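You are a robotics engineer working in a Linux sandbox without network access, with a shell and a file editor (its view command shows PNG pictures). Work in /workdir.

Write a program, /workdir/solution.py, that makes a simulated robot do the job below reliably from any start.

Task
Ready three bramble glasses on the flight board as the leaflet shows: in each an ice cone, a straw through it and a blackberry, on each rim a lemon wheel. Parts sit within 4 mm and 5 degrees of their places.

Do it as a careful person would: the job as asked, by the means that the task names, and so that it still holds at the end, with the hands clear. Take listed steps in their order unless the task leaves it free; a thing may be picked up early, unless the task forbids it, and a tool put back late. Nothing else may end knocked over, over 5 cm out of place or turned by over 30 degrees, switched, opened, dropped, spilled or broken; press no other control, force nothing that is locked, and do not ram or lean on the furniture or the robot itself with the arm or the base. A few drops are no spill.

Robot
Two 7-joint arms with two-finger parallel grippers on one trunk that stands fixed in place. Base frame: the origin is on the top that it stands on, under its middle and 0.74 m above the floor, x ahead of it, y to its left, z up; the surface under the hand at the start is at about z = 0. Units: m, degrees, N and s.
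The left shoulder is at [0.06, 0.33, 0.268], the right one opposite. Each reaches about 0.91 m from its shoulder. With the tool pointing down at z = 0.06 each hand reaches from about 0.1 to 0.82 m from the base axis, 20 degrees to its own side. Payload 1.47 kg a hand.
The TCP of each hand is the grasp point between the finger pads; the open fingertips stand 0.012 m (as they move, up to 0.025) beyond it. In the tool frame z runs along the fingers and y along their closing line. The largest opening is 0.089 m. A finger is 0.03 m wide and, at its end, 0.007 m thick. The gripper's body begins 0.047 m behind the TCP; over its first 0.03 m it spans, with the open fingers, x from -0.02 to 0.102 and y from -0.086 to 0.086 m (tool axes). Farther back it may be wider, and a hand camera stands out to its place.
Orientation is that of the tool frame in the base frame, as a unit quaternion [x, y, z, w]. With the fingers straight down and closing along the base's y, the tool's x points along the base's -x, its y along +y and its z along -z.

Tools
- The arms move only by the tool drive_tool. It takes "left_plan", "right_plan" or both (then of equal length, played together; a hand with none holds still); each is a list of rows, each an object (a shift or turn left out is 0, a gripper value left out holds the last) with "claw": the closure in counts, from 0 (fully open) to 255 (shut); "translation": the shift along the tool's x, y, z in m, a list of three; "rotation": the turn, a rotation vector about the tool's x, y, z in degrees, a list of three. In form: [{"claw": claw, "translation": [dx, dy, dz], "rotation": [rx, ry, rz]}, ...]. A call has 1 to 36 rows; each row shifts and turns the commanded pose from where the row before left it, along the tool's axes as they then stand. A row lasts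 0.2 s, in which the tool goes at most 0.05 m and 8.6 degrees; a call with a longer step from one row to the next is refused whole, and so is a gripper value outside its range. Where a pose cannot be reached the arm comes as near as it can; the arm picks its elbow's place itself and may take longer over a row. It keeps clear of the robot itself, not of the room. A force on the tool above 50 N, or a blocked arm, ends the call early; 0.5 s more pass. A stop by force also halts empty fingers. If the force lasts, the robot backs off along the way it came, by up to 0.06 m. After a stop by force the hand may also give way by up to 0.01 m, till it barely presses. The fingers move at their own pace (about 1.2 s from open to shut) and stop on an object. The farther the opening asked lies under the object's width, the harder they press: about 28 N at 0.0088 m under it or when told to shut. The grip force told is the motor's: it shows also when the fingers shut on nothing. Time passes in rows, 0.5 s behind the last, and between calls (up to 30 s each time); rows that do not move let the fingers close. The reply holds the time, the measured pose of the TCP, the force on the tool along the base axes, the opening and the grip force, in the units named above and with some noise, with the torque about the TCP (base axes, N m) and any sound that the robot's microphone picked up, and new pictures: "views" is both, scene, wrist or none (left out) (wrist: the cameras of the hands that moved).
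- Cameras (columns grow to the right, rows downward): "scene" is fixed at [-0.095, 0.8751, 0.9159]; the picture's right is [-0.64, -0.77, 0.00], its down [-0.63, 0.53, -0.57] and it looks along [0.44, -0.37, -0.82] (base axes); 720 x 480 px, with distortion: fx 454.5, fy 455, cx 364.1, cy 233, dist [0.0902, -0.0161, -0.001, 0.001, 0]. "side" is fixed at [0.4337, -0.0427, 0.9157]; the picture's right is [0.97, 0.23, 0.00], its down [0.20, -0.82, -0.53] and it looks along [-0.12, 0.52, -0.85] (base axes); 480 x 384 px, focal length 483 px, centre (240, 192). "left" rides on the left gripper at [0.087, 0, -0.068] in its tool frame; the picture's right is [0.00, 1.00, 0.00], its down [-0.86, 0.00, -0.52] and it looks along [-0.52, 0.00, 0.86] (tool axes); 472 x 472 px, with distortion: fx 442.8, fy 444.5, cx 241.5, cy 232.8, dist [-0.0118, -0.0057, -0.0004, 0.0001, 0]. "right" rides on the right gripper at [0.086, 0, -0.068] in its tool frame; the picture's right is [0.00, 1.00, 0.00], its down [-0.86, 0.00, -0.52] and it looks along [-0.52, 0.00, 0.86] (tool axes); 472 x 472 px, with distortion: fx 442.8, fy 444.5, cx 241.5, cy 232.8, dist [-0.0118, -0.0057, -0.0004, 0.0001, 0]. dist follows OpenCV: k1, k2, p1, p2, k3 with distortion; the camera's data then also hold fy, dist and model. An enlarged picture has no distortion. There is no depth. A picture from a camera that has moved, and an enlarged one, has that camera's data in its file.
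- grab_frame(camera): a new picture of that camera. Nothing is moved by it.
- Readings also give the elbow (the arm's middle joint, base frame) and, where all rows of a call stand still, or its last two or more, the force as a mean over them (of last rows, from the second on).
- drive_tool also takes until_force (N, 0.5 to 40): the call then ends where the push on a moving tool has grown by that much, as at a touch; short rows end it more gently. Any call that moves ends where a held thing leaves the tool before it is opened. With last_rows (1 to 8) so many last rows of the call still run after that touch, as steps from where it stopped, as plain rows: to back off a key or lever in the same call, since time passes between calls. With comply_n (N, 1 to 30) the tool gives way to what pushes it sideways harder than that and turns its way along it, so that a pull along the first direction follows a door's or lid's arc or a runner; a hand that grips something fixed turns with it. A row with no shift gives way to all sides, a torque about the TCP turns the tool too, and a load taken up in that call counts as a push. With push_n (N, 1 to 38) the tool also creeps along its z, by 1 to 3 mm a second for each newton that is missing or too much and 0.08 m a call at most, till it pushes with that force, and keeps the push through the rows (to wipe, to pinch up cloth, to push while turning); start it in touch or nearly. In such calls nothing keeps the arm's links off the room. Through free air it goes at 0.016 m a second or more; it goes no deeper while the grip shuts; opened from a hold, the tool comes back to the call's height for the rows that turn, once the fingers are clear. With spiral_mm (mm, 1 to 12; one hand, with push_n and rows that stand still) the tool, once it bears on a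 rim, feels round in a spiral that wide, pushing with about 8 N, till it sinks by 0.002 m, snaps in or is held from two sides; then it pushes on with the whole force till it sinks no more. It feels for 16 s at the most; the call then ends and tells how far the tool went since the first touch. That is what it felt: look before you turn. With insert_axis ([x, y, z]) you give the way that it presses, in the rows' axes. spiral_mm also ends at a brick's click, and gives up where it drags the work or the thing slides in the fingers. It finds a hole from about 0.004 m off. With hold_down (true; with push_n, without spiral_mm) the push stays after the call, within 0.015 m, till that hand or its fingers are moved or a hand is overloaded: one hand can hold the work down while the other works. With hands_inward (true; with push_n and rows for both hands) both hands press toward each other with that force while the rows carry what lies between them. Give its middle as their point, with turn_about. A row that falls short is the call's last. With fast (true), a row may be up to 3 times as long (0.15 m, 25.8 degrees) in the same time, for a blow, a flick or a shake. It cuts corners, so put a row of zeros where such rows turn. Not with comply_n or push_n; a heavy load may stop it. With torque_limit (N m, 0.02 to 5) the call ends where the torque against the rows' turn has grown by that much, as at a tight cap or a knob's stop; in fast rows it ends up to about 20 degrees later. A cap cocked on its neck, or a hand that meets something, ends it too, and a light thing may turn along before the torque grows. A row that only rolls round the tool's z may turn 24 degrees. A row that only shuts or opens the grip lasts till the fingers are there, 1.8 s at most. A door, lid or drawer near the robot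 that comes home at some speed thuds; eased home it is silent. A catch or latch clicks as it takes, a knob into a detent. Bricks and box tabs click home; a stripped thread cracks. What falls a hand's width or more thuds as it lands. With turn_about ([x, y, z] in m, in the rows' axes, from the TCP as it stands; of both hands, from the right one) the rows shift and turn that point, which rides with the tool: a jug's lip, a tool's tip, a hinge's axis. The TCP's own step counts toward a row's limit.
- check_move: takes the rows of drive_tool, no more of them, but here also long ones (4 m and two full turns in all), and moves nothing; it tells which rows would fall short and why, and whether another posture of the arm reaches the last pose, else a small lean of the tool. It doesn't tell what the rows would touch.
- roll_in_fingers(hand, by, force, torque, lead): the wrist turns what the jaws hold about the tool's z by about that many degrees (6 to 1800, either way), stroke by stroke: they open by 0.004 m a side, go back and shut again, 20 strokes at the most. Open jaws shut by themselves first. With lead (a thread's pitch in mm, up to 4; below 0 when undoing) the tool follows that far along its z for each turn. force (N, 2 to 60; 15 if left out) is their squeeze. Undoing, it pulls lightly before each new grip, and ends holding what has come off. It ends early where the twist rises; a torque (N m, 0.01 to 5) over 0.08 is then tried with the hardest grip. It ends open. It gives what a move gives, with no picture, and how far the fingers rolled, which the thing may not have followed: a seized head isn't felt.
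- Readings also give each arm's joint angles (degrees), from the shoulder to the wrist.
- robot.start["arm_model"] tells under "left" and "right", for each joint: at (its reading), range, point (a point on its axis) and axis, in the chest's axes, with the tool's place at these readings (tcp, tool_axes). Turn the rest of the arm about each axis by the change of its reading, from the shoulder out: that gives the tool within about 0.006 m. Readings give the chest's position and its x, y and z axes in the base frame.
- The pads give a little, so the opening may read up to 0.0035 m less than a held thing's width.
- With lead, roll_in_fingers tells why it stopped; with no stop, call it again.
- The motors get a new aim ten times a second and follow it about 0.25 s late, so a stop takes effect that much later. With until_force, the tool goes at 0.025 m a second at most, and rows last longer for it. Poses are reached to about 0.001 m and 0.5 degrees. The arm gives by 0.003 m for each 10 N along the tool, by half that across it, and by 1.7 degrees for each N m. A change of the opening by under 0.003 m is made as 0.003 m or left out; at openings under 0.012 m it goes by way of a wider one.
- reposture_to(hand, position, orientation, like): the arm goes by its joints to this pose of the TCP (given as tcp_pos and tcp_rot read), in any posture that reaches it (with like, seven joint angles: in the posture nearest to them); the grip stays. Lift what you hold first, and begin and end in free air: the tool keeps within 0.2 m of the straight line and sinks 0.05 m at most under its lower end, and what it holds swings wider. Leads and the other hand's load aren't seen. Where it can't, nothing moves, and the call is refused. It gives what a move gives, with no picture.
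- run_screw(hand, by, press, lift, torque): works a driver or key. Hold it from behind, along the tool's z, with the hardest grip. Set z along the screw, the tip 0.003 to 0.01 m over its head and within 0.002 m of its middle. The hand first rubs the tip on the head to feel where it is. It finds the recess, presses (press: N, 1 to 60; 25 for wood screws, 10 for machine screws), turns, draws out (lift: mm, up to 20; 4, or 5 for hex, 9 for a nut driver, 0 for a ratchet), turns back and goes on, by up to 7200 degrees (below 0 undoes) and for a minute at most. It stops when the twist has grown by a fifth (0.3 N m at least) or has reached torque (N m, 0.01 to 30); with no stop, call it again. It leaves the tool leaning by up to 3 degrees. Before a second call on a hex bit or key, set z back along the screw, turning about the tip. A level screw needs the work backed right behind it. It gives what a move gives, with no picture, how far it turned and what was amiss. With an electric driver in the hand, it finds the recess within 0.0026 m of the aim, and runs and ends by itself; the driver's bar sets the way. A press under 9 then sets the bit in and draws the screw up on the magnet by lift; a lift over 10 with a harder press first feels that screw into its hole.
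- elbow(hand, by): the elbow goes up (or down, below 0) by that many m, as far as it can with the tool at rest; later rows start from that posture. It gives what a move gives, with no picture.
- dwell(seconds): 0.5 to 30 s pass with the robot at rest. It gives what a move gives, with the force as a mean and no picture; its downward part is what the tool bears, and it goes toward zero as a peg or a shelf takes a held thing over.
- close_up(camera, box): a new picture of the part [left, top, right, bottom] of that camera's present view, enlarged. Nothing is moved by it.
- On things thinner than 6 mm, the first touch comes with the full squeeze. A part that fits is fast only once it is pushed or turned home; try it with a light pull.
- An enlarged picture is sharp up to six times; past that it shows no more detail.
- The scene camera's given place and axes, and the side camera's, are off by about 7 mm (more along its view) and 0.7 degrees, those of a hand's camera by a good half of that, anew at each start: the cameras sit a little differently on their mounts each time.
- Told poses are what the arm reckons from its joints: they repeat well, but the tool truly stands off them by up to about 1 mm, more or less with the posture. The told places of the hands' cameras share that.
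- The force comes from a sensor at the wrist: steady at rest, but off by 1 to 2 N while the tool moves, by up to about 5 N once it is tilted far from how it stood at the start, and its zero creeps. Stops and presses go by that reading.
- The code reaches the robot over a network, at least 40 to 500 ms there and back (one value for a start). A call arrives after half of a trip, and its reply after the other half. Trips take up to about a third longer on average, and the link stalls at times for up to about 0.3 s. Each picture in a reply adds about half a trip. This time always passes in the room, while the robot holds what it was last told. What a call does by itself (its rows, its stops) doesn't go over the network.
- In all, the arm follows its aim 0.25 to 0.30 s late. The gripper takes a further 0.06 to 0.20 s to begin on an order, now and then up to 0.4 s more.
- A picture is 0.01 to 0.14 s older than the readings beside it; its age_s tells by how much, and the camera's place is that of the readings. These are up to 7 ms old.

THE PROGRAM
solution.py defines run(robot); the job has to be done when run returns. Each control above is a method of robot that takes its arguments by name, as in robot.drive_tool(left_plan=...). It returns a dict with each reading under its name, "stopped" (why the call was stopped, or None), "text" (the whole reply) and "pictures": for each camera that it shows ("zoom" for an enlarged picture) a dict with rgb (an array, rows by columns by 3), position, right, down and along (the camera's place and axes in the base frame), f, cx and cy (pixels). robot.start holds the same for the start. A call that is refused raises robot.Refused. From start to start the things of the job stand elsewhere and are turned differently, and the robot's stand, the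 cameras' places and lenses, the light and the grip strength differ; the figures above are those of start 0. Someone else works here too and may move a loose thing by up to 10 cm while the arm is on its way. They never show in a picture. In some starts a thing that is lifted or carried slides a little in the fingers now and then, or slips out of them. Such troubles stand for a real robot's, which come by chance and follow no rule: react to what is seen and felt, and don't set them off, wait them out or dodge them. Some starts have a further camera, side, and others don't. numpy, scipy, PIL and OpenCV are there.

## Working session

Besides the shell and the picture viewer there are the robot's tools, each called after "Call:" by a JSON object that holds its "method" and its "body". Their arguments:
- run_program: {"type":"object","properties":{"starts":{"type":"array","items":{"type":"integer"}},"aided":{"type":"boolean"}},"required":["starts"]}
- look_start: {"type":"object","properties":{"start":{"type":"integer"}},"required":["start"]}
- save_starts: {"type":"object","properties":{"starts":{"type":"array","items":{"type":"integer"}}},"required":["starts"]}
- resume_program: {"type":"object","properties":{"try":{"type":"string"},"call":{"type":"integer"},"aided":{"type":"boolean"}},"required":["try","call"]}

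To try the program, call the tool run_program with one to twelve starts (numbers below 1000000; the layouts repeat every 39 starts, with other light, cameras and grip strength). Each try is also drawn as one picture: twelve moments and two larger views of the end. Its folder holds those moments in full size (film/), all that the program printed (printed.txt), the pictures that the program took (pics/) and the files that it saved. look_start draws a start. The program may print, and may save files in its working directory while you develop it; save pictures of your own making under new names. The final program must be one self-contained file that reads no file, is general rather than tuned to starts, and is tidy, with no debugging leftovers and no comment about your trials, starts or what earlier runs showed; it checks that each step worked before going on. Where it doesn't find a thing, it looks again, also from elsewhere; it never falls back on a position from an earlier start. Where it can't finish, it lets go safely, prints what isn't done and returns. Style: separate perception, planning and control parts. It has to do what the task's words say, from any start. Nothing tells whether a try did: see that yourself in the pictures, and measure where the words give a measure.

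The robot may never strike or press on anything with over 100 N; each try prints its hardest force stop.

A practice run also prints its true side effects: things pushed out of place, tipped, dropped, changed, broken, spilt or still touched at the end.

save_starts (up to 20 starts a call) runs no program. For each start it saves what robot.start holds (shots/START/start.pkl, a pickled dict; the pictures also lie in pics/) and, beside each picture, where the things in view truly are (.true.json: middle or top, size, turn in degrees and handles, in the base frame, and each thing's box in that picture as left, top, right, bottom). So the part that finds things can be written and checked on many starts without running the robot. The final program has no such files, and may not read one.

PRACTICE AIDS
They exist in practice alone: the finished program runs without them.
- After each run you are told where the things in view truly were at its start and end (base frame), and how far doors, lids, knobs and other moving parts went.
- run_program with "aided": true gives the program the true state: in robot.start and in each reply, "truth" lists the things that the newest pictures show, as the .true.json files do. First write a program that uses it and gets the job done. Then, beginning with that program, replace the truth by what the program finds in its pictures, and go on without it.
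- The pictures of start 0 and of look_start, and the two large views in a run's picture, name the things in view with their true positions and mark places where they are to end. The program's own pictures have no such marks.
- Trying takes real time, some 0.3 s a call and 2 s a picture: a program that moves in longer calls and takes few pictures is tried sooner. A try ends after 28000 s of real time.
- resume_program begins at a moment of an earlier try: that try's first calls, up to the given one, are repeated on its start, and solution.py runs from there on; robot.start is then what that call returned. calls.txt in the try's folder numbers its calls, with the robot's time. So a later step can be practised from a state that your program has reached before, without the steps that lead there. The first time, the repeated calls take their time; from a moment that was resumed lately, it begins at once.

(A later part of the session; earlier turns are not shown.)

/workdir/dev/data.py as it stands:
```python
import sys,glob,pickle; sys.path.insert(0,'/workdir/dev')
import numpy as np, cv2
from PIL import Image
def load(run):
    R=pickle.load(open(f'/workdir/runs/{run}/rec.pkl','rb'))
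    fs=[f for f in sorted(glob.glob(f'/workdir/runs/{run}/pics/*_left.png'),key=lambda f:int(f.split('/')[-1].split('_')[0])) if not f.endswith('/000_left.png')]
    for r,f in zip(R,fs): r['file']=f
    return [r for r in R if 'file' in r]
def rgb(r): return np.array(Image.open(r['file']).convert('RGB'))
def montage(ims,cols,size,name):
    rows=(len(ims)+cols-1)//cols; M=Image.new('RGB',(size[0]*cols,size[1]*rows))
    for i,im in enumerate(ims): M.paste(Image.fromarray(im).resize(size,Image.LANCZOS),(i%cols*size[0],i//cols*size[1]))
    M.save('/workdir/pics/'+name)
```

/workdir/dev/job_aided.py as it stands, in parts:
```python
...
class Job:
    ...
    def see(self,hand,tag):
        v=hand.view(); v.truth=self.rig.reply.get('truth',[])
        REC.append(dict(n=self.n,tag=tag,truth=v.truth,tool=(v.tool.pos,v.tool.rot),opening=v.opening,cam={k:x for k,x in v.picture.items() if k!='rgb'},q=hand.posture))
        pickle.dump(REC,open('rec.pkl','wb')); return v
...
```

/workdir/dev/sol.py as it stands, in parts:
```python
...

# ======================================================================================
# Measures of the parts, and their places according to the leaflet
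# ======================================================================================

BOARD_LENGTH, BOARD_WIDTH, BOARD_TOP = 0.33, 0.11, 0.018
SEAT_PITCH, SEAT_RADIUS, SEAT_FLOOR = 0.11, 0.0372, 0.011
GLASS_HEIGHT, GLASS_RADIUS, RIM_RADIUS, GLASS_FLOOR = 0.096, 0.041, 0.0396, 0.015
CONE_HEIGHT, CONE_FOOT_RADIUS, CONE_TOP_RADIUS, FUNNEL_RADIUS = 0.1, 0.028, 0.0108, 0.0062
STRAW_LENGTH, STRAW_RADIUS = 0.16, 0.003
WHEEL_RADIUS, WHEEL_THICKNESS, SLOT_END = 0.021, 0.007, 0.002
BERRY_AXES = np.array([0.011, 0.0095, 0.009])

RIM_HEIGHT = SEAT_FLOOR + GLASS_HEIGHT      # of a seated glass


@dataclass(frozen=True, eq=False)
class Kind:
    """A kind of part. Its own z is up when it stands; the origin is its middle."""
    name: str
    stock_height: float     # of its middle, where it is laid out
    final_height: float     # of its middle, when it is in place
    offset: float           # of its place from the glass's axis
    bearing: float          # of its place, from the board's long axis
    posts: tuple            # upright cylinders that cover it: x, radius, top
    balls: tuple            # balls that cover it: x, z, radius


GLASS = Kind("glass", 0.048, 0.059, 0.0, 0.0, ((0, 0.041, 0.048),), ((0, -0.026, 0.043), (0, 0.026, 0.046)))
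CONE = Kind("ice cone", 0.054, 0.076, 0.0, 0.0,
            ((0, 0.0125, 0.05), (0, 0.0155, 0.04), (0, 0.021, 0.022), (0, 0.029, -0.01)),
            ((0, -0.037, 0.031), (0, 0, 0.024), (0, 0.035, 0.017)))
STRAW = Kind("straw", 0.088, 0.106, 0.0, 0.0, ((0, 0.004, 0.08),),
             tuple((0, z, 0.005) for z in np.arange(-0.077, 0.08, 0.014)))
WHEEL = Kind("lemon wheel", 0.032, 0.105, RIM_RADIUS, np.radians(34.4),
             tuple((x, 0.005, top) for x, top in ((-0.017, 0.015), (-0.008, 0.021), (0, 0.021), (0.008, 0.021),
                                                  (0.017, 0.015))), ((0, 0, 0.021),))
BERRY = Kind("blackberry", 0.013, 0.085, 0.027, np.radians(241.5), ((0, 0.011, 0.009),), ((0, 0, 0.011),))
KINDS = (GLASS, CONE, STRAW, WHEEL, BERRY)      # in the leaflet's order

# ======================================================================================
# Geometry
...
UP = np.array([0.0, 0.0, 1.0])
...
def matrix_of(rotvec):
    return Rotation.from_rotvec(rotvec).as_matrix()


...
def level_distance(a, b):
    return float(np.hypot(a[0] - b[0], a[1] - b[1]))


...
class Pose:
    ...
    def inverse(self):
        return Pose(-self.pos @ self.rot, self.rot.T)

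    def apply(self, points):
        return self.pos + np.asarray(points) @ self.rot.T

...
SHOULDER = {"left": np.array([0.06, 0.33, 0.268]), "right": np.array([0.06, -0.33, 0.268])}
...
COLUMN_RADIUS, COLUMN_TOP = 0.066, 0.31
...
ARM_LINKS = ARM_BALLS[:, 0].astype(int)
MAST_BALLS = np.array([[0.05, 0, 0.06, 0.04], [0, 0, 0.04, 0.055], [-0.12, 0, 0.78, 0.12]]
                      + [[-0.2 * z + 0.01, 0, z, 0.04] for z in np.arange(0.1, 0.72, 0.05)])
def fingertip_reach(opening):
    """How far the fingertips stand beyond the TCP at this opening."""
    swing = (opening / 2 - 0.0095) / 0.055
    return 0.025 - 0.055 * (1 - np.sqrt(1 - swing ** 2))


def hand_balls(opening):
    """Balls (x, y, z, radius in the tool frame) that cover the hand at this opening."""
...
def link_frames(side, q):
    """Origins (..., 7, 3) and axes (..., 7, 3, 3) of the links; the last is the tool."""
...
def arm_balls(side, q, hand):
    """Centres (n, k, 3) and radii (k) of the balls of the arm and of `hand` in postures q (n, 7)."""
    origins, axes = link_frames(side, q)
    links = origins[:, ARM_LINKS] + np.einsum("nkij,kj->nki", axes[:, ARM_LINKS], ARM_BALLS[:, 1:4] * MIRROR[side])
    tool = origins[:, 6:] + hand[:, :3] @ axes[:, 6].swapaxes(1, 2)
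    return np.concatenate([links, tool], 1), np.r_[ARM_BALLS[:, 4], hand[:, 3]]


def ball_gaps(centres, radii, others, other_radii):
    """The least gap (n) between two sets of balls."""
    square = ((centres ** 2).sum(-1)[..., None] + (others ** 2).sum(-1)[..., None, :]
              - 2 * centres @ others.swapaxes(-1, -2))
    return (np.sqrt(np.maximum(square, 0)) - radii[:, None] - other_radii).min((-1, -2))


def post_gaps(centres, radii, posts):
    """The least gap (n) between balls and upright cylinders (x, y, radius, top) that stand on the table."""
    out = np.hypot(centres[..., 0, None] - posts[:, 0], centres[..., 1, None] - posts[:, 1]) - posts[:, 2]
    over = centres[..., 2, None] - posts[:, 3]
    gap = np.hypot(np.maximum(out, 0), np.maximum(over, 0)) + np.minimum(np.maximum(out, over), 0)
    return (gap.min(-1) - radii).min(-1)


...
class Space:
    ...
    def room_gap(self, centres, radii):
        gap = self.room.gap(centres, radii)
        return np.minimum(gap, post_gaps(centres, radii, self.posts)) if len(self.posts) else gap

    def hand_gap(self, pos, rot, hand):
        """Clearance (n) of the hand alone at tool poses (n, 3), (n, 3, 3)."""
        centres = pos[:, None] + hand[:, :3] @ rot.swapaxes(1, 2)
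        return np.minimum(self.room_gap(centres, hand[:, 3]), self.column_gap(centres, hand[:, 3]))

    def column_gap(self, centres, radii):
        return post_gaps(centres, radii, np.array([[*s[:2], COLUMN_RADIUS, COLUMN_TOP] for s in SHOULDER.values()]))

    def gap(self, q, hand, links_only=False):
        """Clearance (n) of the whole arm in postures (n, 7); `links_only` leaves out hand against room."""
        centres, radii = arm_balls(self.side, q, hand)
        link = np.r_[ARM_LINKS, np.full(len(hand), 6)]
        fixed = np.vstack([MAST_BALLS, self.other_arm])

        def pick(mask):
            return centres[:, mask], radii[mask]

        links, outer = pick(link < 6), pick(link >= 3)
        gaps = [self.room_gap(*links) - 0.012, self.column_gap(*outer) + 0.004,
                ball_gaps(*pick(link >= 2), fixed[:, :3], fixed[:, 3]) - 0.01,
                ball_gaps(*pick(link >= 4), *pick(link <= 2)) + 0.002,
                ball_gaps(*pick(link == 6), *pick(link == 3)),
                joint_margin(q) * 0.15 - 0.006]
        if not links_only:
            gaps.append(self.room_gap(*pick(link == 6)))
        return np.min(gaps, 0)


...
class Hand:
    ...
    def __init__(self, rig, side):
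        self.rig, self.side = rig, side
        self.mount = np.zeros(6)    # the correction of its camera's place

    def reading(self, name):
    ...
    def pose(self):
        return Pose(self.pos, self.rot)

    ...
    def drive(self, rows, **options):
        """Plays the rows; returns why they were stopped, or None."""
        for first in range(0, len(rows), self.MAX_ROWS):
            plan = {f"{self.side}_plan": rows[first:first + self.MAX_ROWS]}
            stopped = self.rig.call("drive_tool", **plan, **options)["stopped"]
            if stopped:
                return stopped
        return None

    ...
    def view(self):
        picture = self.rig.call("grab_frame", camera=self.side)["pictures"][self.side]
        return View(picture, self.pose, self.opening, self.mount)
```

```bash
cd /workdir && for s in 6 12 22 42; do echo == $s; grep -vE '^(glass|ice cone) lean|found' runs/025_start$s/log.txt | sed -e 's/stopped in row . (left hand): //; s/; the commanded pose is now the measured one//; s/the left hand was stopped: //; s/drive_tool //' | cut -c1-190; done
```

```text
== 6
   ice cone arrived SHIFT [-0.2  0.6  2.6] tilt 0 dyaw 0 open 0.0291 27.8 call 197
  close straw 5.9/2.7 5.9/0.6 5.9/0.0 5.9/0.0 5.9/4.4 5.9/0.4 5.6/4.8 5.6/5.0 5.6/4.8 5.6/5.2 5.6/4.9 5.6/5.3
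   straw lifted SHIFT [-2.8 -1.   0.8] tilt 1 dyaw 0 open 0.0056 5.5 call 285
straw lean 15 grip 0.0056 5.3 touch True -0.4 [0.2 0.2 0. ] err [1. 0. 0.] 0 False call 302
  close straw 5.9/0.1 5.9/0.1 5.9/0.0 5.9/0.1 5.9/0.1 5.6/4.0 5.6/4.7 5.6/5.5 5.6/5.3 5.6/5.0 5.6/5.1 5.6/4.8
   straw lifted SHIFT [ 3.2  0.6 -0.2] tilt 3 dyaw 0 open 0.0056 5.2 call 344
   straw arrived SHIFT [-1.  -0.6 -0.2] tilt 2 dyaw 0 open 0.0056 4.5 call 347
   straw poised SHIFT [1.  0.2 0.2] tilt 2 dyaw 0 open 0.0056 4.9 call 351
straw lean 0 grip 0.0056 4.8 touch True 100.1 [-0.1 -0.2  0. ] err [-82. -72.   0.] 0 False call 359
  close straw 5.9/0.1 5.9/0.1 5.9/0.1 5.9/4.0 5.9/0.1 5.9/0.0 5.6/5.1 5.6/5.0 5.6/4.9 5.6/5.0 5.6/5.0 5.6/5.0
   straw lifted SHIFT [-1.7 -0.8 -0.3] tilt 2 dyaw 0 open 0.0056 5.1 call 401
   straw arrived SHIFT [-0.7  0.1  0.8] tilt 2 dyaw 0 open 0.0056 4.9 call 405
   straw poised SHIFT [-0.2 -0.7 -0.2] tilt 2 dyaw 0 open 0.0056 5.2 call 409
straw lean 0 grip 0.0056 5.0 touch True -0.9 [ 0.  -0.2  0.6] err [-1.  0.  0.] 0 False call 418
direction [(np.float64(21.51349073082746), 0.7155849933176751), (np.float64(45.46291469784779), 3.857177646907468)]
  close lemon wheel 6.8/2.5 6.8/2.8 6.8/3.5 6.8/4.1 6.8/3.2 6.8/3.4 6.8/3.1 6.8/3.7
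lemon wheel lean 30 grip 0.0068 3.7 touch True -0.3 [-0.1  0.2  0. ] err [ 0.  -0.3  0. ] 3 0 call 471
  close lemon wheel 6.8/3.5 6.8/3.5 6.8/3.6 6.8/4.1 6.8/3.8 6.8/4.0 6.8/3.6 6.8/4.2
   !! 517 538.4 stopped in row 12 (left hand): the force on the tool changed by as much as was asked; the commanded pose now lies on the row's line, as far along as the tool got ['heard: thu
lemon wheel lean 0 grip 0.0068 4.2 touch True 2.3 [ 0.1 -0.1  0.1] err [ 0.  -0.3  0. ] 3 0 call 521
  close lemon wheel 6.8/3.6 6.8/3.4 6.8/3.9 6.8/3.7 6.8/4.2 6.8/4.3 6.8/3.7 6.8/3.9
lemon wheel lean 15 grip 0.0068 3.9 touch True -0.6 [-0.4 -0.9  0.5] err [ 1.  -0.3  0. ] 3 0 call 570
  LOST blackberry the left hand does not reach its aim rise 0.124 call 600
    [([0.076, 0.464, 0.077], 41.0, 74), ([0.39, 0.504, 0.013], 10.0, 0), ([0.399, 0.459, 0.013], 19.0, 0)] was [0.381 0.549 0.013]
  FALLEN blackberry {'name': 'garnish blackberry', 'centre': [0.076, 0.464, 0.077], 'size': [0.022, 0.019, 0.018], 'yaw': 41.0, 'tilt': 74, 'foot_top_z': [0.063, 0.091]} call 615
blackberry lean 15 grip 0.0195 3.6 touch False -0.4 [ 0.  -0.2  0.2] err [ -0.8   0.4 -13. ] 19 0 call 652
  touched on the way down [0.0001 0.0001 0.0021] [0.  0.  0.7]
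   !! 668 683.9 the held thing left the tool [] [0.4025 0.4488 0.0338]
blackberry lean -30 grip 0.0189 2.9 touch True 3.5 [0.  0.  1.1] err [  2.2   1.4 -13. ] 58 -7 call 686
== 12
  close straw 6.1/3.3 6.1/0.1 6.1/0.1 6.1/0.2 6.1/4.2 6.1/0.2 5.8/5.0 5.8/5.0 5.8/4.9 5.8/5.2 5.8/5.4 5.8/4.9
   straw lifted SHIFT [ 3.2  0.1 -2. ] tilt 4 dyaw 0 open 0.0058 4.9 call 284
   straw arrived SHIFT [ 0.9 -0.5 -0.2] tilt 4 dyaw 0 open 0.0058 5.4 call 289
   straw poised SHIFT [-0.8  0.7  0.4] tilt 4 dyaw 0 open 0.0058 5.6 call 293
straw lean 30 grip 0.0058 4.9 touch True 98.6 [-0.4  0.6  0. ] err [ 96.  -6. -49.] 133 False call 301
  close straw 6.1/0.1 6.1/0.0 6.1/0.0 6.1/3.5 6.1/0.1 6.1/0.1 6.1/4.3 6.1/5.1 6.1/5.0 6.1/5.0 6.1/5.1 6.1/4.2
   straw lifted SHIFT [ 2.7 -0.6  0.5] tilt 1 dyaw 0 open 0.0061 5.3 call 343
straw lean -15 grip 0.0061 4.2 touch True -0.5 [-0.3  0.6  0.4] err [-1.  0.  0.] 0 False call 362
  close straw 6.1/0.0 6.1/0.1 6.1/0.5 6.1/0.0 6.1/0.0 6.1/0.2 5.8/5.1 5.8/5.3 5.8/5.4 5.8/5.3 5.8/5.2 5.8/5.0
straw lean -15 grip 0.0058 5.0 touch True -0.8 [0.  0.5 0.6] err [-1. -1.  0.] 0 False call 420
direction [(np.float64(20.595158037562925), 1.6929693744344996), (np.float64(20.64287539395609), 4.834562028024292)]
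  close lemon wheel 6.8/2.4 6.8/3.1 6.8/2.9 6.8/2.9 6.8/3.2 6.8/3.5 6.8/3.8 6.8/4.1
   REFUSED 0 call 460 [-13. -66.  36. 156.  28. 100. -17.] [ -2. -78.  36. 163.  25. 104. -42.] [0.1814 0.2179 0.2082] [0.144  0.2379 0.1942] tilt [15. 15. 15.] minz 0.194 dev 0.002 open 0.0
   REFUSED 1 call 461 [ -5. -70.  35. 160.  26. 101. -28.] [ -2. -78.  36. 163.  25. 104. -42.] [0.1611 0.2263 0.2012] [0.144  0.2379 0.1942] tilt [15. 15. 15.] minz 0.194 dev 0.001 open 0.0
   REFUSED 2 call 462 [ -3. -74.  35. 161.  25. 102. -34.] [ -2. -78.  36. 163.  25. 104. -42.] [0.1522 0.2317 0.1973] [0.144  0.2379 0.1942] tilt [15. 15. 15.] minz 0.194 dev 0.000 open 0.0
    [([0.484, 0.278, 0.032], -6.0, 0), ([0.48, 0.234, 0.032], -6.0, 0), ([0.14, 0.242, 0.105], 131.0, 3)] was [0.475 0.189 0.032]
  MOVED lemon wheel hover [0.475 0.189 0.032] -> [0.14  0.242 0.105] tilt 3 call 477
  close lemon wheel 6.8/3.8 6.8/3.5 6.8/3.5 6.8/4.0 6.8/3.1 6.8/3.8 6.8/4.0 6.8/3.2
   lemon wheel lifted SHIFT [ 0.  -0.6  0.1] tilt 3 dyaw 0.0 open 0.0068 4.1 call 511
   REFUSED 0 call 511 [  2. -74.  30. 158.  20. 105. -38.] [ -2. -78.  36. 163.  25. 104. -42.] [0.1435 0.2375 0.224 ] [0.144  0.2379 0.1942] tilt [15. 15. 15.] minz 0.194 dev 0.001 open 0.0
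   REFUSED 1 call 512 [  0. -76.  33. 160.  22. 104. -40.] [ -2. -78.  36. 163.  25. 104. -42.] [0.1436 0.2367 0.2087] [0.144  0.2379 0.1942] tilt [15. 15. 15.] minz 0.194 dev 0.000 open 0.0
   REFUSED 2 call 513 [ -0. -76.  34. 162.  24. 104. -40.] [ -2. -78.  36. 163.  25. 104. -42.] [0.1432 0.2367 0.2007] [0.144  0.2379 0.1942] tilt [15. 15. 15.] minz 0.194 dev 0.000 open 0.0
    [([0.484, 0.278, 0.032], -6.0, 0), ([0.48, 0.234, 0.032], -6.0, 0), ([0.139, 0.242, 0.105], 131.0, 3)] was [0.14  0.242 0.105]
   REFUSED 0 call 519 [   9.  -49.   -6.  136.   15.  117. -140.] [-12. -82.  36. 157.  25. 111. -51.] [0.1742 0.2613 0.3509] [0.1442 0.2372 0.2242] tilt [31. 17. 15.] minz 0.224 dev 0.033 o
   REFUSED 1 call 520 [ -2. -66.  15. 147.  20. 114. -96.] [-12. -82.  36. 157.  25. 111. -51.] [0.1407 0.2252 0.3   ] [0.1442 0.2372 0.2242] tilt [17. 13. 15.] minz 0.224 dev 0.009 open 0.0
   REFUSED 2 call 520 [ -2. -66.  15. 147.  20. 114. -96.] [ -7. -74.  26. 152.  22. 113. -73.] [0.1407 0.2252 0.3   ] [0.1382 0.2237 0.2628] tilt [17. 15. 13.] minz 0.263 dev 0.002 open 0.0
FAILED lemon wheel Setback('no way there') call 523
   REFUSED 0 call 526 [ -2. -56.  12. 126.  18. 125. -93.] [-12. -82.  36. 157.  25. 111. -51.] [0.1401 0.2251 0.4003] [0.1442 0.2372 0.2242] tilt [17. 13. 15.] minz 0.224 dev 0.024 open 0.0
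   REFUSED 1 call 526 [ -2. -56.  12. 126.  18. 125. -93.] [ -7. -69.  24. 142.  21. 118. -72.] [0.1401 0.2251 0.4003] [0.1321 0.2095 0.3139] tilt [17. 15. 13.] minz 0.314 dev 0.006 open 0.0
   REFUSED 1 call 528 [ -4. -68.  23. 142.  21. 117. -69.] [-12. -82.  36. 157.  25. 111. -51.] [0.1324 0.2091 0.3128] [0.1442 0.2372 0.2242] tilt [13. 13. 15.] minz 0.224 dev 0.007 open 0.0
   REFUSED 2 call 528 [ -4. -68.  23. 142.  21. 117. -69.] [ -8. -75.  30. 150.  23. 114. -60.] [0.1324 0.2091 0.3128] [0.1359 0.2169 0.2678] tilt [13. 13. 13.] minz 0.268 dev 0.002 open 0.0
blackberry lean 15 grip 0.0191 4.2 touch True 7.8 [ 0.   0.7 -0.4] err [-0.1 -0.1  5. ] 37 -3 call 562
blackberry lean 0 grip 0.0202 4.5 touch False 0.7 [ 0.   0.3 -0.4] err [ 0.9  1.9 -4. ] 28 2 call 596
blackberry lean 0 grip 0.0205 4.1 touch False -0.5 [-0.2  0.4 -0.3] err [ 0.9  1.9 -2. ] 37 -8 call 630
== 22
  close straw 6.0/0.2 6.0/0.1 6.0/0.1 6.0/4.2 6.0/0.3 6.0/0.1 6.0/4.5 6.0/4.9 6.0/5.3 6.0/5.3 6.0/5.0 6.0/5.6
   straw lifted SHIFT [ 2.8  0.5 -0.5] tilt 3 dyaw 0 open 0.006 5.1 call 285
   straw arrived SHIFT [-0.4 -0.6 -0.2] tilt 3 dyaw 0 open 0.006 4.5 call 290
   straw poised SHIFT [-0.9 -0.3 -0.2] tilt 4 dyaw 0 open 0.006 4.3 call 294
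straw lean 15 grip 0.006 5.6 touch True 98.4 [-0.4 -0.2  0.7] err [ 97.   1. -49.] 134 False call 302
  close straw 6.0/0.0 6.0/0.0 6.0/0.0 6.0/0.1 6.0/0.0 6.0/0.1 5.6/4.3 5.6/4.9 5.6/5.0 5.6/5.1 5.6/4.9 5.6/4.6
   straw lifted SHIFT [ 3.6 -0.7  0.5] tilt 2 dyaw 0 open 0.0056 4.6 call 344
   straw arrived SHIFT [-0.2  0.7  0.1] tilt 2 dyaw 0 open 0.0056 5.0 call 349
   straw poised SHIFT [0.2 0.7 0.4] tilt 2 dyaw 0 open 0.0056 4.8 call 353
straw lean -15 grip 0.0056 4.6 touch True -0.7 [-0.4 -0.1 -0.5] err [ 0. -1.  0.] 0 False call 362
  close straw 6.0/0.4 6.0/0.2 6.0/0.1 6.0/3.7 6.0/0.0 6.0/0.0 6.0/4.9 6.0/5.8 6.0/4.9 6.0/4.9 6.0/5.2 6.0/5.2
   straw lifted SHIFT [ 3.4 -0.2  0.3] tilt 3 dyaw 0 open 0.006 5.5 call 401
   straw arrived SHIFT [ 0.5 -0.1  1. ] tilt 2 dyaw 0 open 0.006 5.0 call 404
   straw poised SHIFT [ 0.1  0.  -0.7] tilt 3 dyaw 0 open 0.006 4.8 call 408
straw lean -15 grip 0.006 5.2 touch True 98.4 [-0.2  0.5 -0.5] err [-37. 104.   0.] 0 False call 416
direction [(np.float64(21.064535702480995), 1.9198621771937625), (np.float64(20.693744732308794), 5.061454830783555)]
  close lemon wheel 6.8/2.8 6.8/2.5 6.8/2.7 6.8/2.1 6.8/2.5 6.8/2.5 6.8/2.5 6.8/4.2
lemon wheel lean 0 grip 0.0068 4.2 touch True -0.5 [-0.4 -0.1  0. ] err [-0.2  0.1  0. ] 3 0 call 464
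  close lemon wheel 7.2/0.1 7.2/0.4 7.2/3.1 6.8/3.2 6.8/3.2 6.8/2.6 6.8/2.5 6.8/2.8
lemon wheel lean 0 grip 0.0068 2.8 touch True -0.6 [-0.5  0.1  0. ] err [-1.2 -0.9  0. ] 3 0 call 512
  close lemon wheel 6.8/3.1 6.8/3.3 6.8/3.3 7.2/0.1 7.2/1.5 6.8/2.7 6.8/2.7 6.8/2.8
lemon wheel lean -15 grip 0.0068 2.8 touch True 22.6 [-0.1  0.4  0.1] err [-2.2  1.1  0. ] 3 0 call 560
  touched on the way down [ 0.0005 -0.0002  0.0073] [0.  0.1 0.7]
   REFUSED 0 call 579 [ 12.  -0.  25. 136.  21.  44.  82.] [ -2. -82.  36. 162.  36. 111.  -1.] [0.3757 0.034  0.1306] [0.1107 0.1962 0.1928] tilt [15. 11. 15.] minz 0.131 dev 0.051 open 0.0
   REFUSED 1 call 580 [  6. -41.  30. 149.  28.  78.  41.] [ -2. -82.  36. 162.  36. 111.  -1.] [0.2377 0.1238 0.2117] [0.1107 0.1962 0.1928] tilt [11. 12. 15.] minz 0.193 dev 0.012 open 0.0
   REFUSED 2 call 581 [  3. -61.  32. 156.  31.  94.  21.] [ -2. -82.  36. 162.  36. 111.  -1.] [0.1693 0.1651 0.2115] [0.1107 0.1962 0.1928] tilt [12. 14. 15.] minz 0.193 dev 0.003 open 0.0
    [([0.161, 0.155, 0.027], -169.0, 0), ([0.357, -0.015, 0.013], -21.0, 0), ([0.341, -0.058, 0.013], -12.0, 0)] was [0.373 0.029 0.013]
  MOVED blackberry hover [0.373 0.029 0.013] -> [0.161 0.155 0.027] tilt 0 call 596
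FAILED blackberry Setback('no way there') call 598
FAILED blackberry Setback('no way there') call 601
blackberry lean -15 grip 0.0196 4.1 touch True 3.0 [-0.2  0.6  0.6] err [ -0.3   5.  -15. ] 44 -7 call 636
== 42
   ice cone arrived SHIFT [-0.1 -0.7  4.7] tilt 1 dyaw 0 open 0.0272 21.1 call 161
  close straw 6.1/3.4 6.1/0.2 6.1/0.1 6.1/2.7 6.1/0.3 6.1/0.1 6.1/2.5 6.1/3.6 6.1/3.8 6.1/3.8 6.1/3.9 6.1/3.6
   straw lifted SHIFT [-3.7 -1.   0.6] tilt 3 dyaw 0 open 0.0061 4.0 call 282
   straw arrived SHIFT [-0.3 -0.1 -0. ] tilt 3 dyaw 0 open 0.0061 3.9 call 286
   straw poised SHIFT [-0.4 -0.3 -0.3] tilt 2 dyaw 0 open 0.0061 4.0 call 290
straw lean 0 grip 0.0061 3.6 touch True -1.2 [0.5 0.3 0.2] err [ 0. -1.  0.] 0 False call 299
  close straw 6.1/0.0 6.1/0.0 6.1/3.2 6.1/0.1 6.1/0.3 6.1/3.0 6.1/3.3 6.1/4.0 6.1/3.4 6.1/3.8 6.1/3.6 6.1/4.2
   straw lifted SHIFT [-3.   0.6 -0.6] tilt 2 dyaw 0 open 0.0061 3.4 call 341
   straw arrived SHIFT [-0.7  0.4  0.7] tilt 2 dyaw 0 open 0.0061 3.5 call 344
   straw poised SHIFT [ 1.1 -0.5  0.3] tilt 2 dyaw 0 open 0.0061 3.3 call 348
   !! 355 387.1 None ['heard: thud'] [0.2679 0.2236 0.3397]
straw lean 0 grip 0.0061 4.2 touch True 98.7 [0.1 0.  0.3] err [ -1. 109.   0.] 0 False call 356
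  close straw 6.1/0.3 6.1/0.2 6.1/0.0 6.1/0.3 6.1/0.1 6.1/0.0 5.5/3.3 5.5/3.9 5.5/4.2 5.5/3.7 5.5/3.1 5.5/3.7
   !! 396 434.2 the held thing left the tool [] [ 0.2638 -0.1538  0.2409]
  LOST straw the held thing left the tool rise 0.079 call 396
    [([0.264, -0.154, 0.088], -70.0, 0), ([0.14, 0.288, 0.003], 15.0, 90), ([0.267, 0.335, 0.106], -31.0, 0)] was [ 0.264 -0.154  0.088]
  close straw 6.1/0.1 6.1/0.1 6.1/0.0 5.5/2.5 6.1/0.1 6.1/0.1 5.5/3.3 5.5/4.1 5.5/3.4 5.5/3.9 5.5/3.4 5.5/3.9
   straw lifted SHIFT [ 2.4  1.2 -0.3] tilt 3 dyaw 0 open 0.0055 3.5 call 442
   straw arrived SHIFT [ 0.7 -0.3  1.4] tilt 3 dyaw 0 open 0.0055 3.9 call 445
   straw poised SHIFT [ 0.3 -0.2 -0.3] tilt 3 dyaw 0 open 0.0055 3.8 call 449
straw lean 0 grip 0.0055 3.9 touch True -0.7 [0.2 0.2 1.3] err [0. 1. 0.] 0 False call 458
direction [(np.float64(18.5554167061887), 1.5707963267948966), (np.float64(19.104480798558214), 4.71238898038469)]
  close lemon wheel 6.8/1.7 7.2/1.9 6.8/2.0 6.8/2.3 6.8/2.1 6.8/2.0 7.2/2.3 7.2/2.2
lemon wheel lean 0 grip 0.0072 2.2 touch True -1.5 [-0.2 -0.1  2. ] err [-0.6 -0.7  0. ] 3 1 call 508
  close lemon wheel 7.2/1.8 7.2/1.9 6.8/2.6 6.8/1.5 7.2/2.1 7.2/1.9 7.2/2.3 6.8/2.2
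lemon wheel lean 0 grip 0.0068 2.2 touch True -0.2 [0.3 0.1 0.7] err [ 0.4 -0.7  0. ] 3 0 call 558
  close lemon wheel 6.8/2.5 6.8/2.0 7.2/1.8 7.2/1.8 7.2/2.2 7.2/2.0 7.2/1.8 7.2/1.5
lemon wheel lean 0 grip 0.0072 1.5 touch True -1.3 [-0.2  0.6  1. ] err [ 0.4 -0.7  0. ] 3 0 call 607
blackberry lean 15 grip 0.0199 3.8 touch True 1.4 [0.1 0.4 1.2] err [-0.7 -0.1 -3. ] 46 -10 call 642
blackberry lean 15 grip 0.0196 4.2 touch True 1.3 [0.7 0.4 1.6] err [ 0.3  0.9 -2. ] 22 1 call 676
blackberry lean 0 grip 0.0203 3.5 touch False -1.0 [-0.4  0.4  0.9] err [ 0.3  0.9 -5. ] 43 -6 call 710
```

```bash
cd /workdir && cat > dev/t.py <<'EOF'
import sys; sys.path.insert(0,'dev')
from sol import *; from data import *
np.set_printoptions(precision=3,suppress=True,linewidth=170)
def gaps(q,op):
    hand=hand_balls(op); c,r=arm_balls('left',q[None],hand); link=np.r_[ARM_LINKS,np.full(len(hand),6)]
    P=lambda m:(c[:,m],r[m])
    col=lambda m:post_gaps(*P(m),np.array([[*s[:2],COLUMN_RADIUS,COLUMN_TOP] for s in SHOULDER.values()]))[0]
    o=link_frames('left',q)[0]
    return 'col h %.3f l45 %.3f | h-upper %.3f l45-upper %.3f h-l3 %.3f mast %.3f elbow %s tcp %s'%(col(link==6),col((link==4)|(link==5)),ball_gaps(*P(link==6),*P(link<=2))[0],ball_gaps(*P((link==4)|(link==5)),*P(link<=2))[0],ball_gaps(*P(link==6),*P(link==3))[0],ball_gaps(*P(link>=2),MAST_BALLS[:,:3],MAST_BALLS[:,3])[0],o[3],o[6])
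for n,q in (('ref',[-2,-78,36,163,25,104,-42]),('ok',[-3,-74,35,161,25,102,-34]),('ref',[-7,-74,26,152,22,113,-73]),('ref',[-8,-75,30,150,23,114,-60]),('ok',[-2,-66,15,147,20,114,-96]),('ok',[-4,-68,23,142,21,117,-69]),('ok',[0,-76,33,160,22,104,-40]),('ref',[-2,-82,36,162,36,111,-1]),('ok',[3,-61,32,156,31,94,21])):
    print(n,q,gaps(np.radians(q),.007))
for run in ('025_start6','025_start12','025_start22'):
    for r in load(run):
        if np.degrees(r['q'][1])<-66: print(run[4:],r['n'],r['tag'],np.degrees(r['q']).round(),gaps(r['q'],r['opening']))
EOF
python3 dev/t.py | cut -c1-230; grep -m1 REFUSED -A8 runs/025_start12/log.txt | tail -3 | cut -c1-300; sed -n 588,601p runs/025_start6/calls.txt | tr '\n' ';'
```

```text
ref [-2, -78, 36, 163, 25, 104, -42] col h 0.018 l45 0.074 | h-upper 0.035 l45-upper 0.071 h-l3 0.145 mast 0.140 elbow [-0.217  0.289  0.37 ] tcp [0.143 0.24  0.192]
ok [-3, -74, 35, 161, 25, 102, -34] col h 0.030 l45 0.087 | h-upper 0.041 l45-upper 0.078 h-l3 0.149 mast 0.139 elbow [-0.208  0.286  0.39 ] tcp [0.153 0.232 0.199]
ref [-7, -74, 26, 152, 22, 113, -73] col h 0.041 l45 0.116 | h-upper 0.022 l45-upper 0.115 h-l3 0.128 mast 0.146 elbow [-0.204  0.274  0.394] tcp [0.135 0.226 0.261]
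ref [-8, -75, 30, 150, 23, 114, -60] col h 0.048 l45 0.125 | h-upper 0.035 l45-upper 0.116 h-l3 0.128 mast 0.129 elbow [-0.205  0.266  0.388] tcp [0.134 0.217 0.264]
ok [-2, -66, 15, 147, 20, 114, -96] col h 0.041 l45 0.142 | h-upper 0.039 l45-upper 0.142 h-l3 0.126 mast 0.193 elbow [-0.186  0.308  0.434] tcp [0.14  0.226 0.299]
ok [-4, -68, 23, 142, 21, 117, -69] col h 0.055 l45 0.163 | h-upper 0.041 l45-upper 0.142 h-l3 0.122 mast 0.158 elbow [-0.192  0.292  0.423] tcp [0.131 0.208 0.313]
ok [0, -76, 33, 160, 22, 104, -40] col h 0.022 l45 0.087 | h-upper 0.042 l45-upper 0.084 h-l3 0.146 mast 0.146 elbow [-0.214  0.301  0.382] tcp [0.146 0.237 0.212]
ref [-2, -82, 36, 162, 36, 111, -1] col h 0.036 l45 0.078 | h-upper 0.023 l45-upper 0.069 h-l3 0.129 mast 0.136 elbow [-0.223  0.289  0.351] tcp [0.112 0.193 0.195]
ok [3, -61, 32, 156, 31, 94, 21] col h 0.082 l45 0.129 | h-upper 0.088 l45-upper 0.093 h-l3 0.162 mast 0.159 elbow [-0.176  0.314  0.449] tcp [0.168 0.167 0.211]
start6 255 straw near [  4. -67.  25. 163.  35.  91.  54.] col h 0.060 l45 0.097 | h-upper 0.071 l45-upper 0.079 h-l3 0.160 mast 0.184 elbow [-0.191  0.324  0.428] tcp [0.174 0.171 0.202]
start6 283 straw gripped [  6. -66.  29. 169.  39.  85.  53.] col h 0.068 l45 0.060 | h-upper 0.086 l45-upper 0.056 h-l3 0.167 mast 0.167 elbow [-0.191  0.329  0.428] tcp [0.173 0.17  0.162]
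start6 285 straw lifted [  2. -66.  22. 156.  32.  97.  55.] col h 0.067 l45 0.126 | h-upper 0.069 l45-upper 0.104 h-l3 0.153 mast 0.185 elbow [-0.189  0.321  0.431] tcp [0.173 0.17  0.248]
start6 597 blackberry arrived [ -23. -100.  -32.  168.  -34.  111.   73.] col h 0.009 l45 0.050 | h-upper 0.098 l45-upper 0.114 h-l3 0.132 mast 0.175 elbow [-0.224  0.242  0.259] tcp [0.08  0.464 0.193]
start12 485 lemon wheel hover [  2. -74.  30. 158.  20. 105. -38.] col h 0.023 l45 0.093 | h-upper 0.047 l45-upper 0.093 h-l3 0.145 mast 0.156 elbow [-0.21   0.312  0.392] tcp [0.144 0.237 0.224]
start12 489 lemon wheel near [  5. -75.  37. 168.  27.  97. -37.] col h 0.020 l45 0.065 | h-upper 0.044 l45-upper 0.055 h-l3 0.155 mast 0.158 elbow [-0.214  0.324  0.383] tcp [0.144 0.237 0.162]
start12 509 lemon wheel gripped [  7. -74.  41. 172.  31.  93. -36.] col h 0.020 l45 0.055 | h-upper 0.051 l45-upper 0.039 h-l3 0.160 mast 0.157 elbow [-0.214  0.329  0.384] tcp [0.144 0.238 0.134]
start12 511 lemon wheel lifted [  2. -74.  30. 158.  20. 105. -38.] col h 0.023 l45 0.093 | h-upper 0.046 l45-upper 0.093 h-l3 0.144 mast 0.157 elbow [-0.209  0.313  0.394] tcp [0.143 0.237 0.224]
start22 452 lemon wheel arrived [  4. -81.  38. 163.  37.  94. -21.] col h 0.065 l45 0.091 | h-upper 0.059 l45-upper 0.063 h-l3 0.162 mast 0.145 elbow [-0.224  0.319  0.356] tcp [0.164 0.17  0.195]
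start22 456 lemon wheel poised [  7. -81.  42. 168.  42.  90. -21.] col h 0.064 l45 0.065 | h-upper 0.063 l45-upper 0.043 h-l3 0.167 mast 0.148 elbow [-0.226  0.331  0.352] tcp [0.165 0.17  0.163]
start22 462 lemon wheel released [ 14. -76.  44. 172.  44.  82. -17.] col h 0.064 l45 0.038 | h-upper 0.075 l45-upper 0.028 h-l3 0.176 mast 0.140 elbow [-0.217  0.362  0.373] tcp [0.164 0.17  0.134]
start22 464 lemon wheel placed [ 10. -77.  35. 164.  34.  90. -17.] col h 0.065 l45 0.096 | h-upper 0.066 l45-upper 0.065 h-l3 0.167 mast 0.159 elbow [-0.217  0.347  0.375] tcp [0.165 0.169 0.195]
  close lemon wheel 6.8/3.8 6.8/3.5 6.8/3.5 6.8/4.0 6.8/3.1 6.8/3.8 6.8/4.0 6.8/3.2
   lemon wheel lifted SHIFT [ 0.  -0.6  0.1] tilt 3 dyaw 0.0 open 0.0068 4.1 call 511
   REFUSED 0 call 511 [  2. -74.  30. 158.  20. 105. -38.] [ -2. -78.  36. 163.  25. 104. -42.] [0.1435 0.2375 0.224 ] [0.144  0.2379 0.1942] tilt [15. 15. 15.] minz 0.194 dev 0.001 open 0.0068
588 607.6 s grab_frame;589 609.5 s drive_tool;590 609.5 s grab_frame;591 610.9 s reposture_to;592 612.1 s reposture_to;593 613.3 s reposture_to;594 614.6 s reposture_to;595 615.6 s reposture_to;596 615.7 s check_move;597 615.7 s grab_frame;598 617.4 s drive_tool;599 618.2 s drive_tool;600 619.0 s drive_tool;601 620.6 s dwell;
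```

```bash
cd /workdir && python3 - <<'EOF'
p='parts/30_planning.py'; s=open(p).read()
s=s.replace('''        links, outer = pick(link < 6), pick(link >= 3)
        gaps = [self.room_gap(*links) - 0.012, self.column_gap(*outer) + 0.004,
                ball_gaps(*pick(link >= 2), fixed[:, :3], fixed[:, 3]) - 0.01,
                ball_gaps(*pick(link >= 4), *pick(link <= 2)) + 0.002,
''','''        gaps = [self.room_gap(*pick(link < 6)) - 0.012,
                self.column_gap(*pick((link >= 3) & (link < 6))) + 0.004,
                self.column_gap(*pick(link == 6)) - 0.014,
                ball_gaps(*pick(link >= 2), fixed[:, :3], fixed[:, 3]) - 0.01,
                ball_gaps(*pick((link == 4) | (link == 5)), *pick(link <= 2)) + 0.002,
                ball_gaps(*pick(link == 6), *pick(link <= 2)) - 0.037,
''')
s=s.replace("self.column_gap(centres, hand[:, 3]))","self.column_gap(centres, hand[:, 3]) - 0.014)")
open(p,'w').write(s)
open('parts/20_view.py','w').write('''# ======================================================================================
# Perception: pictures
# ======================================================================================

def ramp(value, low, high):
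    """0 at `low`, 1 at `high`, and level beyond both."""
    return np.clip((value - low) / (high - low), 0, 1)


class Camera:
    """What has been learnt about a hand camera: how it sits on its mount, and how it renders the table's wood."""

    def __init__(self):
        self.mount = np.zeros(6)            # shift and rotation vector, in tool axes
        self.wood = np.array([0.32, 0.53])  # log(red / green), log(green / blue)


class View:
    """A hand camera's picture, freed of distortion."""

    def __init__(self, camera, picture, tool, opening):
        self.camera, self.tool, self.opening = camera, tool, opening
        self.told = Pose(np.array(picture["position"]), np.array([picture[k] for k in ("right", "down", "along")]).T)
        self.lens = np.array([[picture["f"], 0, picture["cx"]], [0, picture.get("fy", picture["f"]), picture["cy"]],
                              [0, 0, 1.0]])
        rgb = np.ascontiguousarray(picture["rgb"][..., :3], np.uint8)
        self.size = rgb.shape[1::-1]
        warp = cv2.initUndistortRectifyMap(self.lens, np.array(picture.get("dist", np.zeros(5)), float), None,
                                           self.lens, self.size, cv2.CV_32FC1)
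        self.rgb = cv2.remap(rgb, *warp, cv2.INTER_CUBIC, borderMode=cv2.BORDER_REPLICATE)
        self.seen = cv2.remap(np.ones(rgb.shape[:2], np.uint8), *warp, cv2.INTER_NEAREST)
        half, tip = opening / 2, fingertip_reach(opening)
        finger = np.array([[x * wide, half + y, tip - back] for x in (-1, 1) for wide, y, back in (
            (0.016, -0.0002, -0.0007), (0.016, 0.009, -0.0007), (0.017, 0.016, 0.012), (0.022, 0.045, 0.06),
            (0.022, -0.0002, 0.06))])
        for side in (1, -1):
            corners = self.project(tool.apply(finger * [1, side, 1])).astype(np.float32)
            cv2.fillConvexPoly(self.seen, np.round(cv2.convexHull(corners)).astype(np.int32), 0)

    def eye(self, mount=None):
        """The camera's true pose."""
        mount = self.camera.mount if mount is None else mount
        return Pose(self.told.pos + self.tool.rot @ mount[:3], matrix_of(self.tool.rot @ mount[3:]) @ self.told.rot)

    def project(self, points, mount=None):
        rays = self.eye(mount).inverse().apply(points) @ self.lens.T
        return rays[..., :2] / np.maximum(rays[..., 2:], 1e-3)

    def pixel_size(self, point):
        """The length that one pixel covers at the point."""
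        return max(float(self.eye().inverse().apply(point)[2]), 0.02) / self.lens[0, 0]

    def shows(self, points):
        return np.isfinite(sample(self.masked(np.zeros(self.seen.shape, np.float32)), self.project(points)))

    def masked(self, image):
        return np.where(self.seen > 0, image, np.nan).astype(np.float32)

    def logs(self, blur):
        return np.log(cv2.GaussianBlur(self.rgb.astype(np.float32), (0, 0), blur) + 8)

    def tints(self):
        """How much redder and how much less blue than the table's wood each pixel is."""
        logs = self.logs(0.9)
        return logs[..., 0] - logs[..., 1] - self.camera.wood[0], logs[..., 1] - logs[..., 2] - self.camera.wood[1]


def sample(image, pixels):
    """The image's values at the pixels (..., 2); NaN outside it."""
    flat = np.asarray(pixels, np.float32).reshape(-1, 2)
    values = ndimage.map_coordinates(image, flat[:, ::-1].T, order=1, cval=np.nan)
    return values.reshape(np.shape(pixels)[:-1])


''')
p='parts/40_control.py'; s=open(p).read()
s=s.replace("        self.mount = np.zeros(6)    # the correction of its camera's place\n","        self.camera = Camera()\n").replace("View(picture, self.pose, self.opening, self.mount)","View(self.camera, picture, self.pose, self.opening)")
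open(p,'w').write(s)
p='dev/job_aided.py'; s=open(p).read()
s=s.replace("for k,x in v.picture.items()","for k,x in self.rig.reply['pictures'][hand.side].items()")
open(p,'w').write(s)
EOF
python3 dev/build.py
cat >> dev/data.py <<'EOF'
from sol import *
np.set_printoptions(precision=2,suppress=True,linewidth=170)
NAMES={'serving glass':GLASS,'ice cone':CONE,'purple straw':STRAW,'lemon wheel':WHEEL,'garnish blackberry':BERRY}
RUNS=['014_start1','016_start35','016_start2','016_start4','016_start7','025_start6','025_start12','025_start22','025_start42']
def view(r,cam):
    v=View(cam,{**r['cam'],'rgb':rgb(r)},Pose(*r['tool']),r['opening']); v.rec=r; return v
def truths(views,kind):
    out=[]
    for v in views:
        for t in v.rec['truth']:
            if (NAMES.get(t['name']) is kind or t['name']==kind) and not any(level_distance(t['centre'],o['centre'])<.005 for o in out): out.append(t)
    return out
def crop(v,p,half,size=120):
    c=v.project(np.array(p)); h=half/v.pixel_size(np.array(p)); k=size/(2*h)
    return cv2.warpAffine(v.rgb*np.where(v.seen>0,1,.5)[...,None].astype(np.float32),np.array([[k,0,size/2-k*c[0]],[0,k,size/2-k*c[1]]]),(size,size),flags=cv2.INTER_CUBIC).clip(0,255).astype(np.uint8)
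EOF
export OMP_NUM_THREADS=1; (python3 dev/plantest.py $(seq 0 38) > pics/pt1.txt 2>&1 &) 
python3 - <<'EOF'
import sys; sys.path.insert(0,'dev')
from data import *
ims=[]
for run in RUNS:
    cam=Camera(); V=[view(r,cam) for r in load(run) if r['tag']=='survey']
    for kind,dz,half,n in ((CONE,.05,.045,4),(WHEEL,0,.035,3),(STRAW,.04,.04,2),(BERRY,0,.03,1),(GLASS,.048,.055,2)):
        c=[crop(v,np.array(t['centre'])+UP*dz,half) for t in truths(V,kind) for v in V if v.shows(np.array(t['centre'])+UP*dz+np.array([[0,0,0],[.02,0,0],[-.02,0,0],[0,.02,0],[0,-.02,0]])).all()]
        ims+=[c[i*len(c)//n] if c else np.zeros((9,9,3),np.uint8) for i in range(n)]
montage(ims,12,(120,120),'a.png')
EOF
```

```text
(no output)
```

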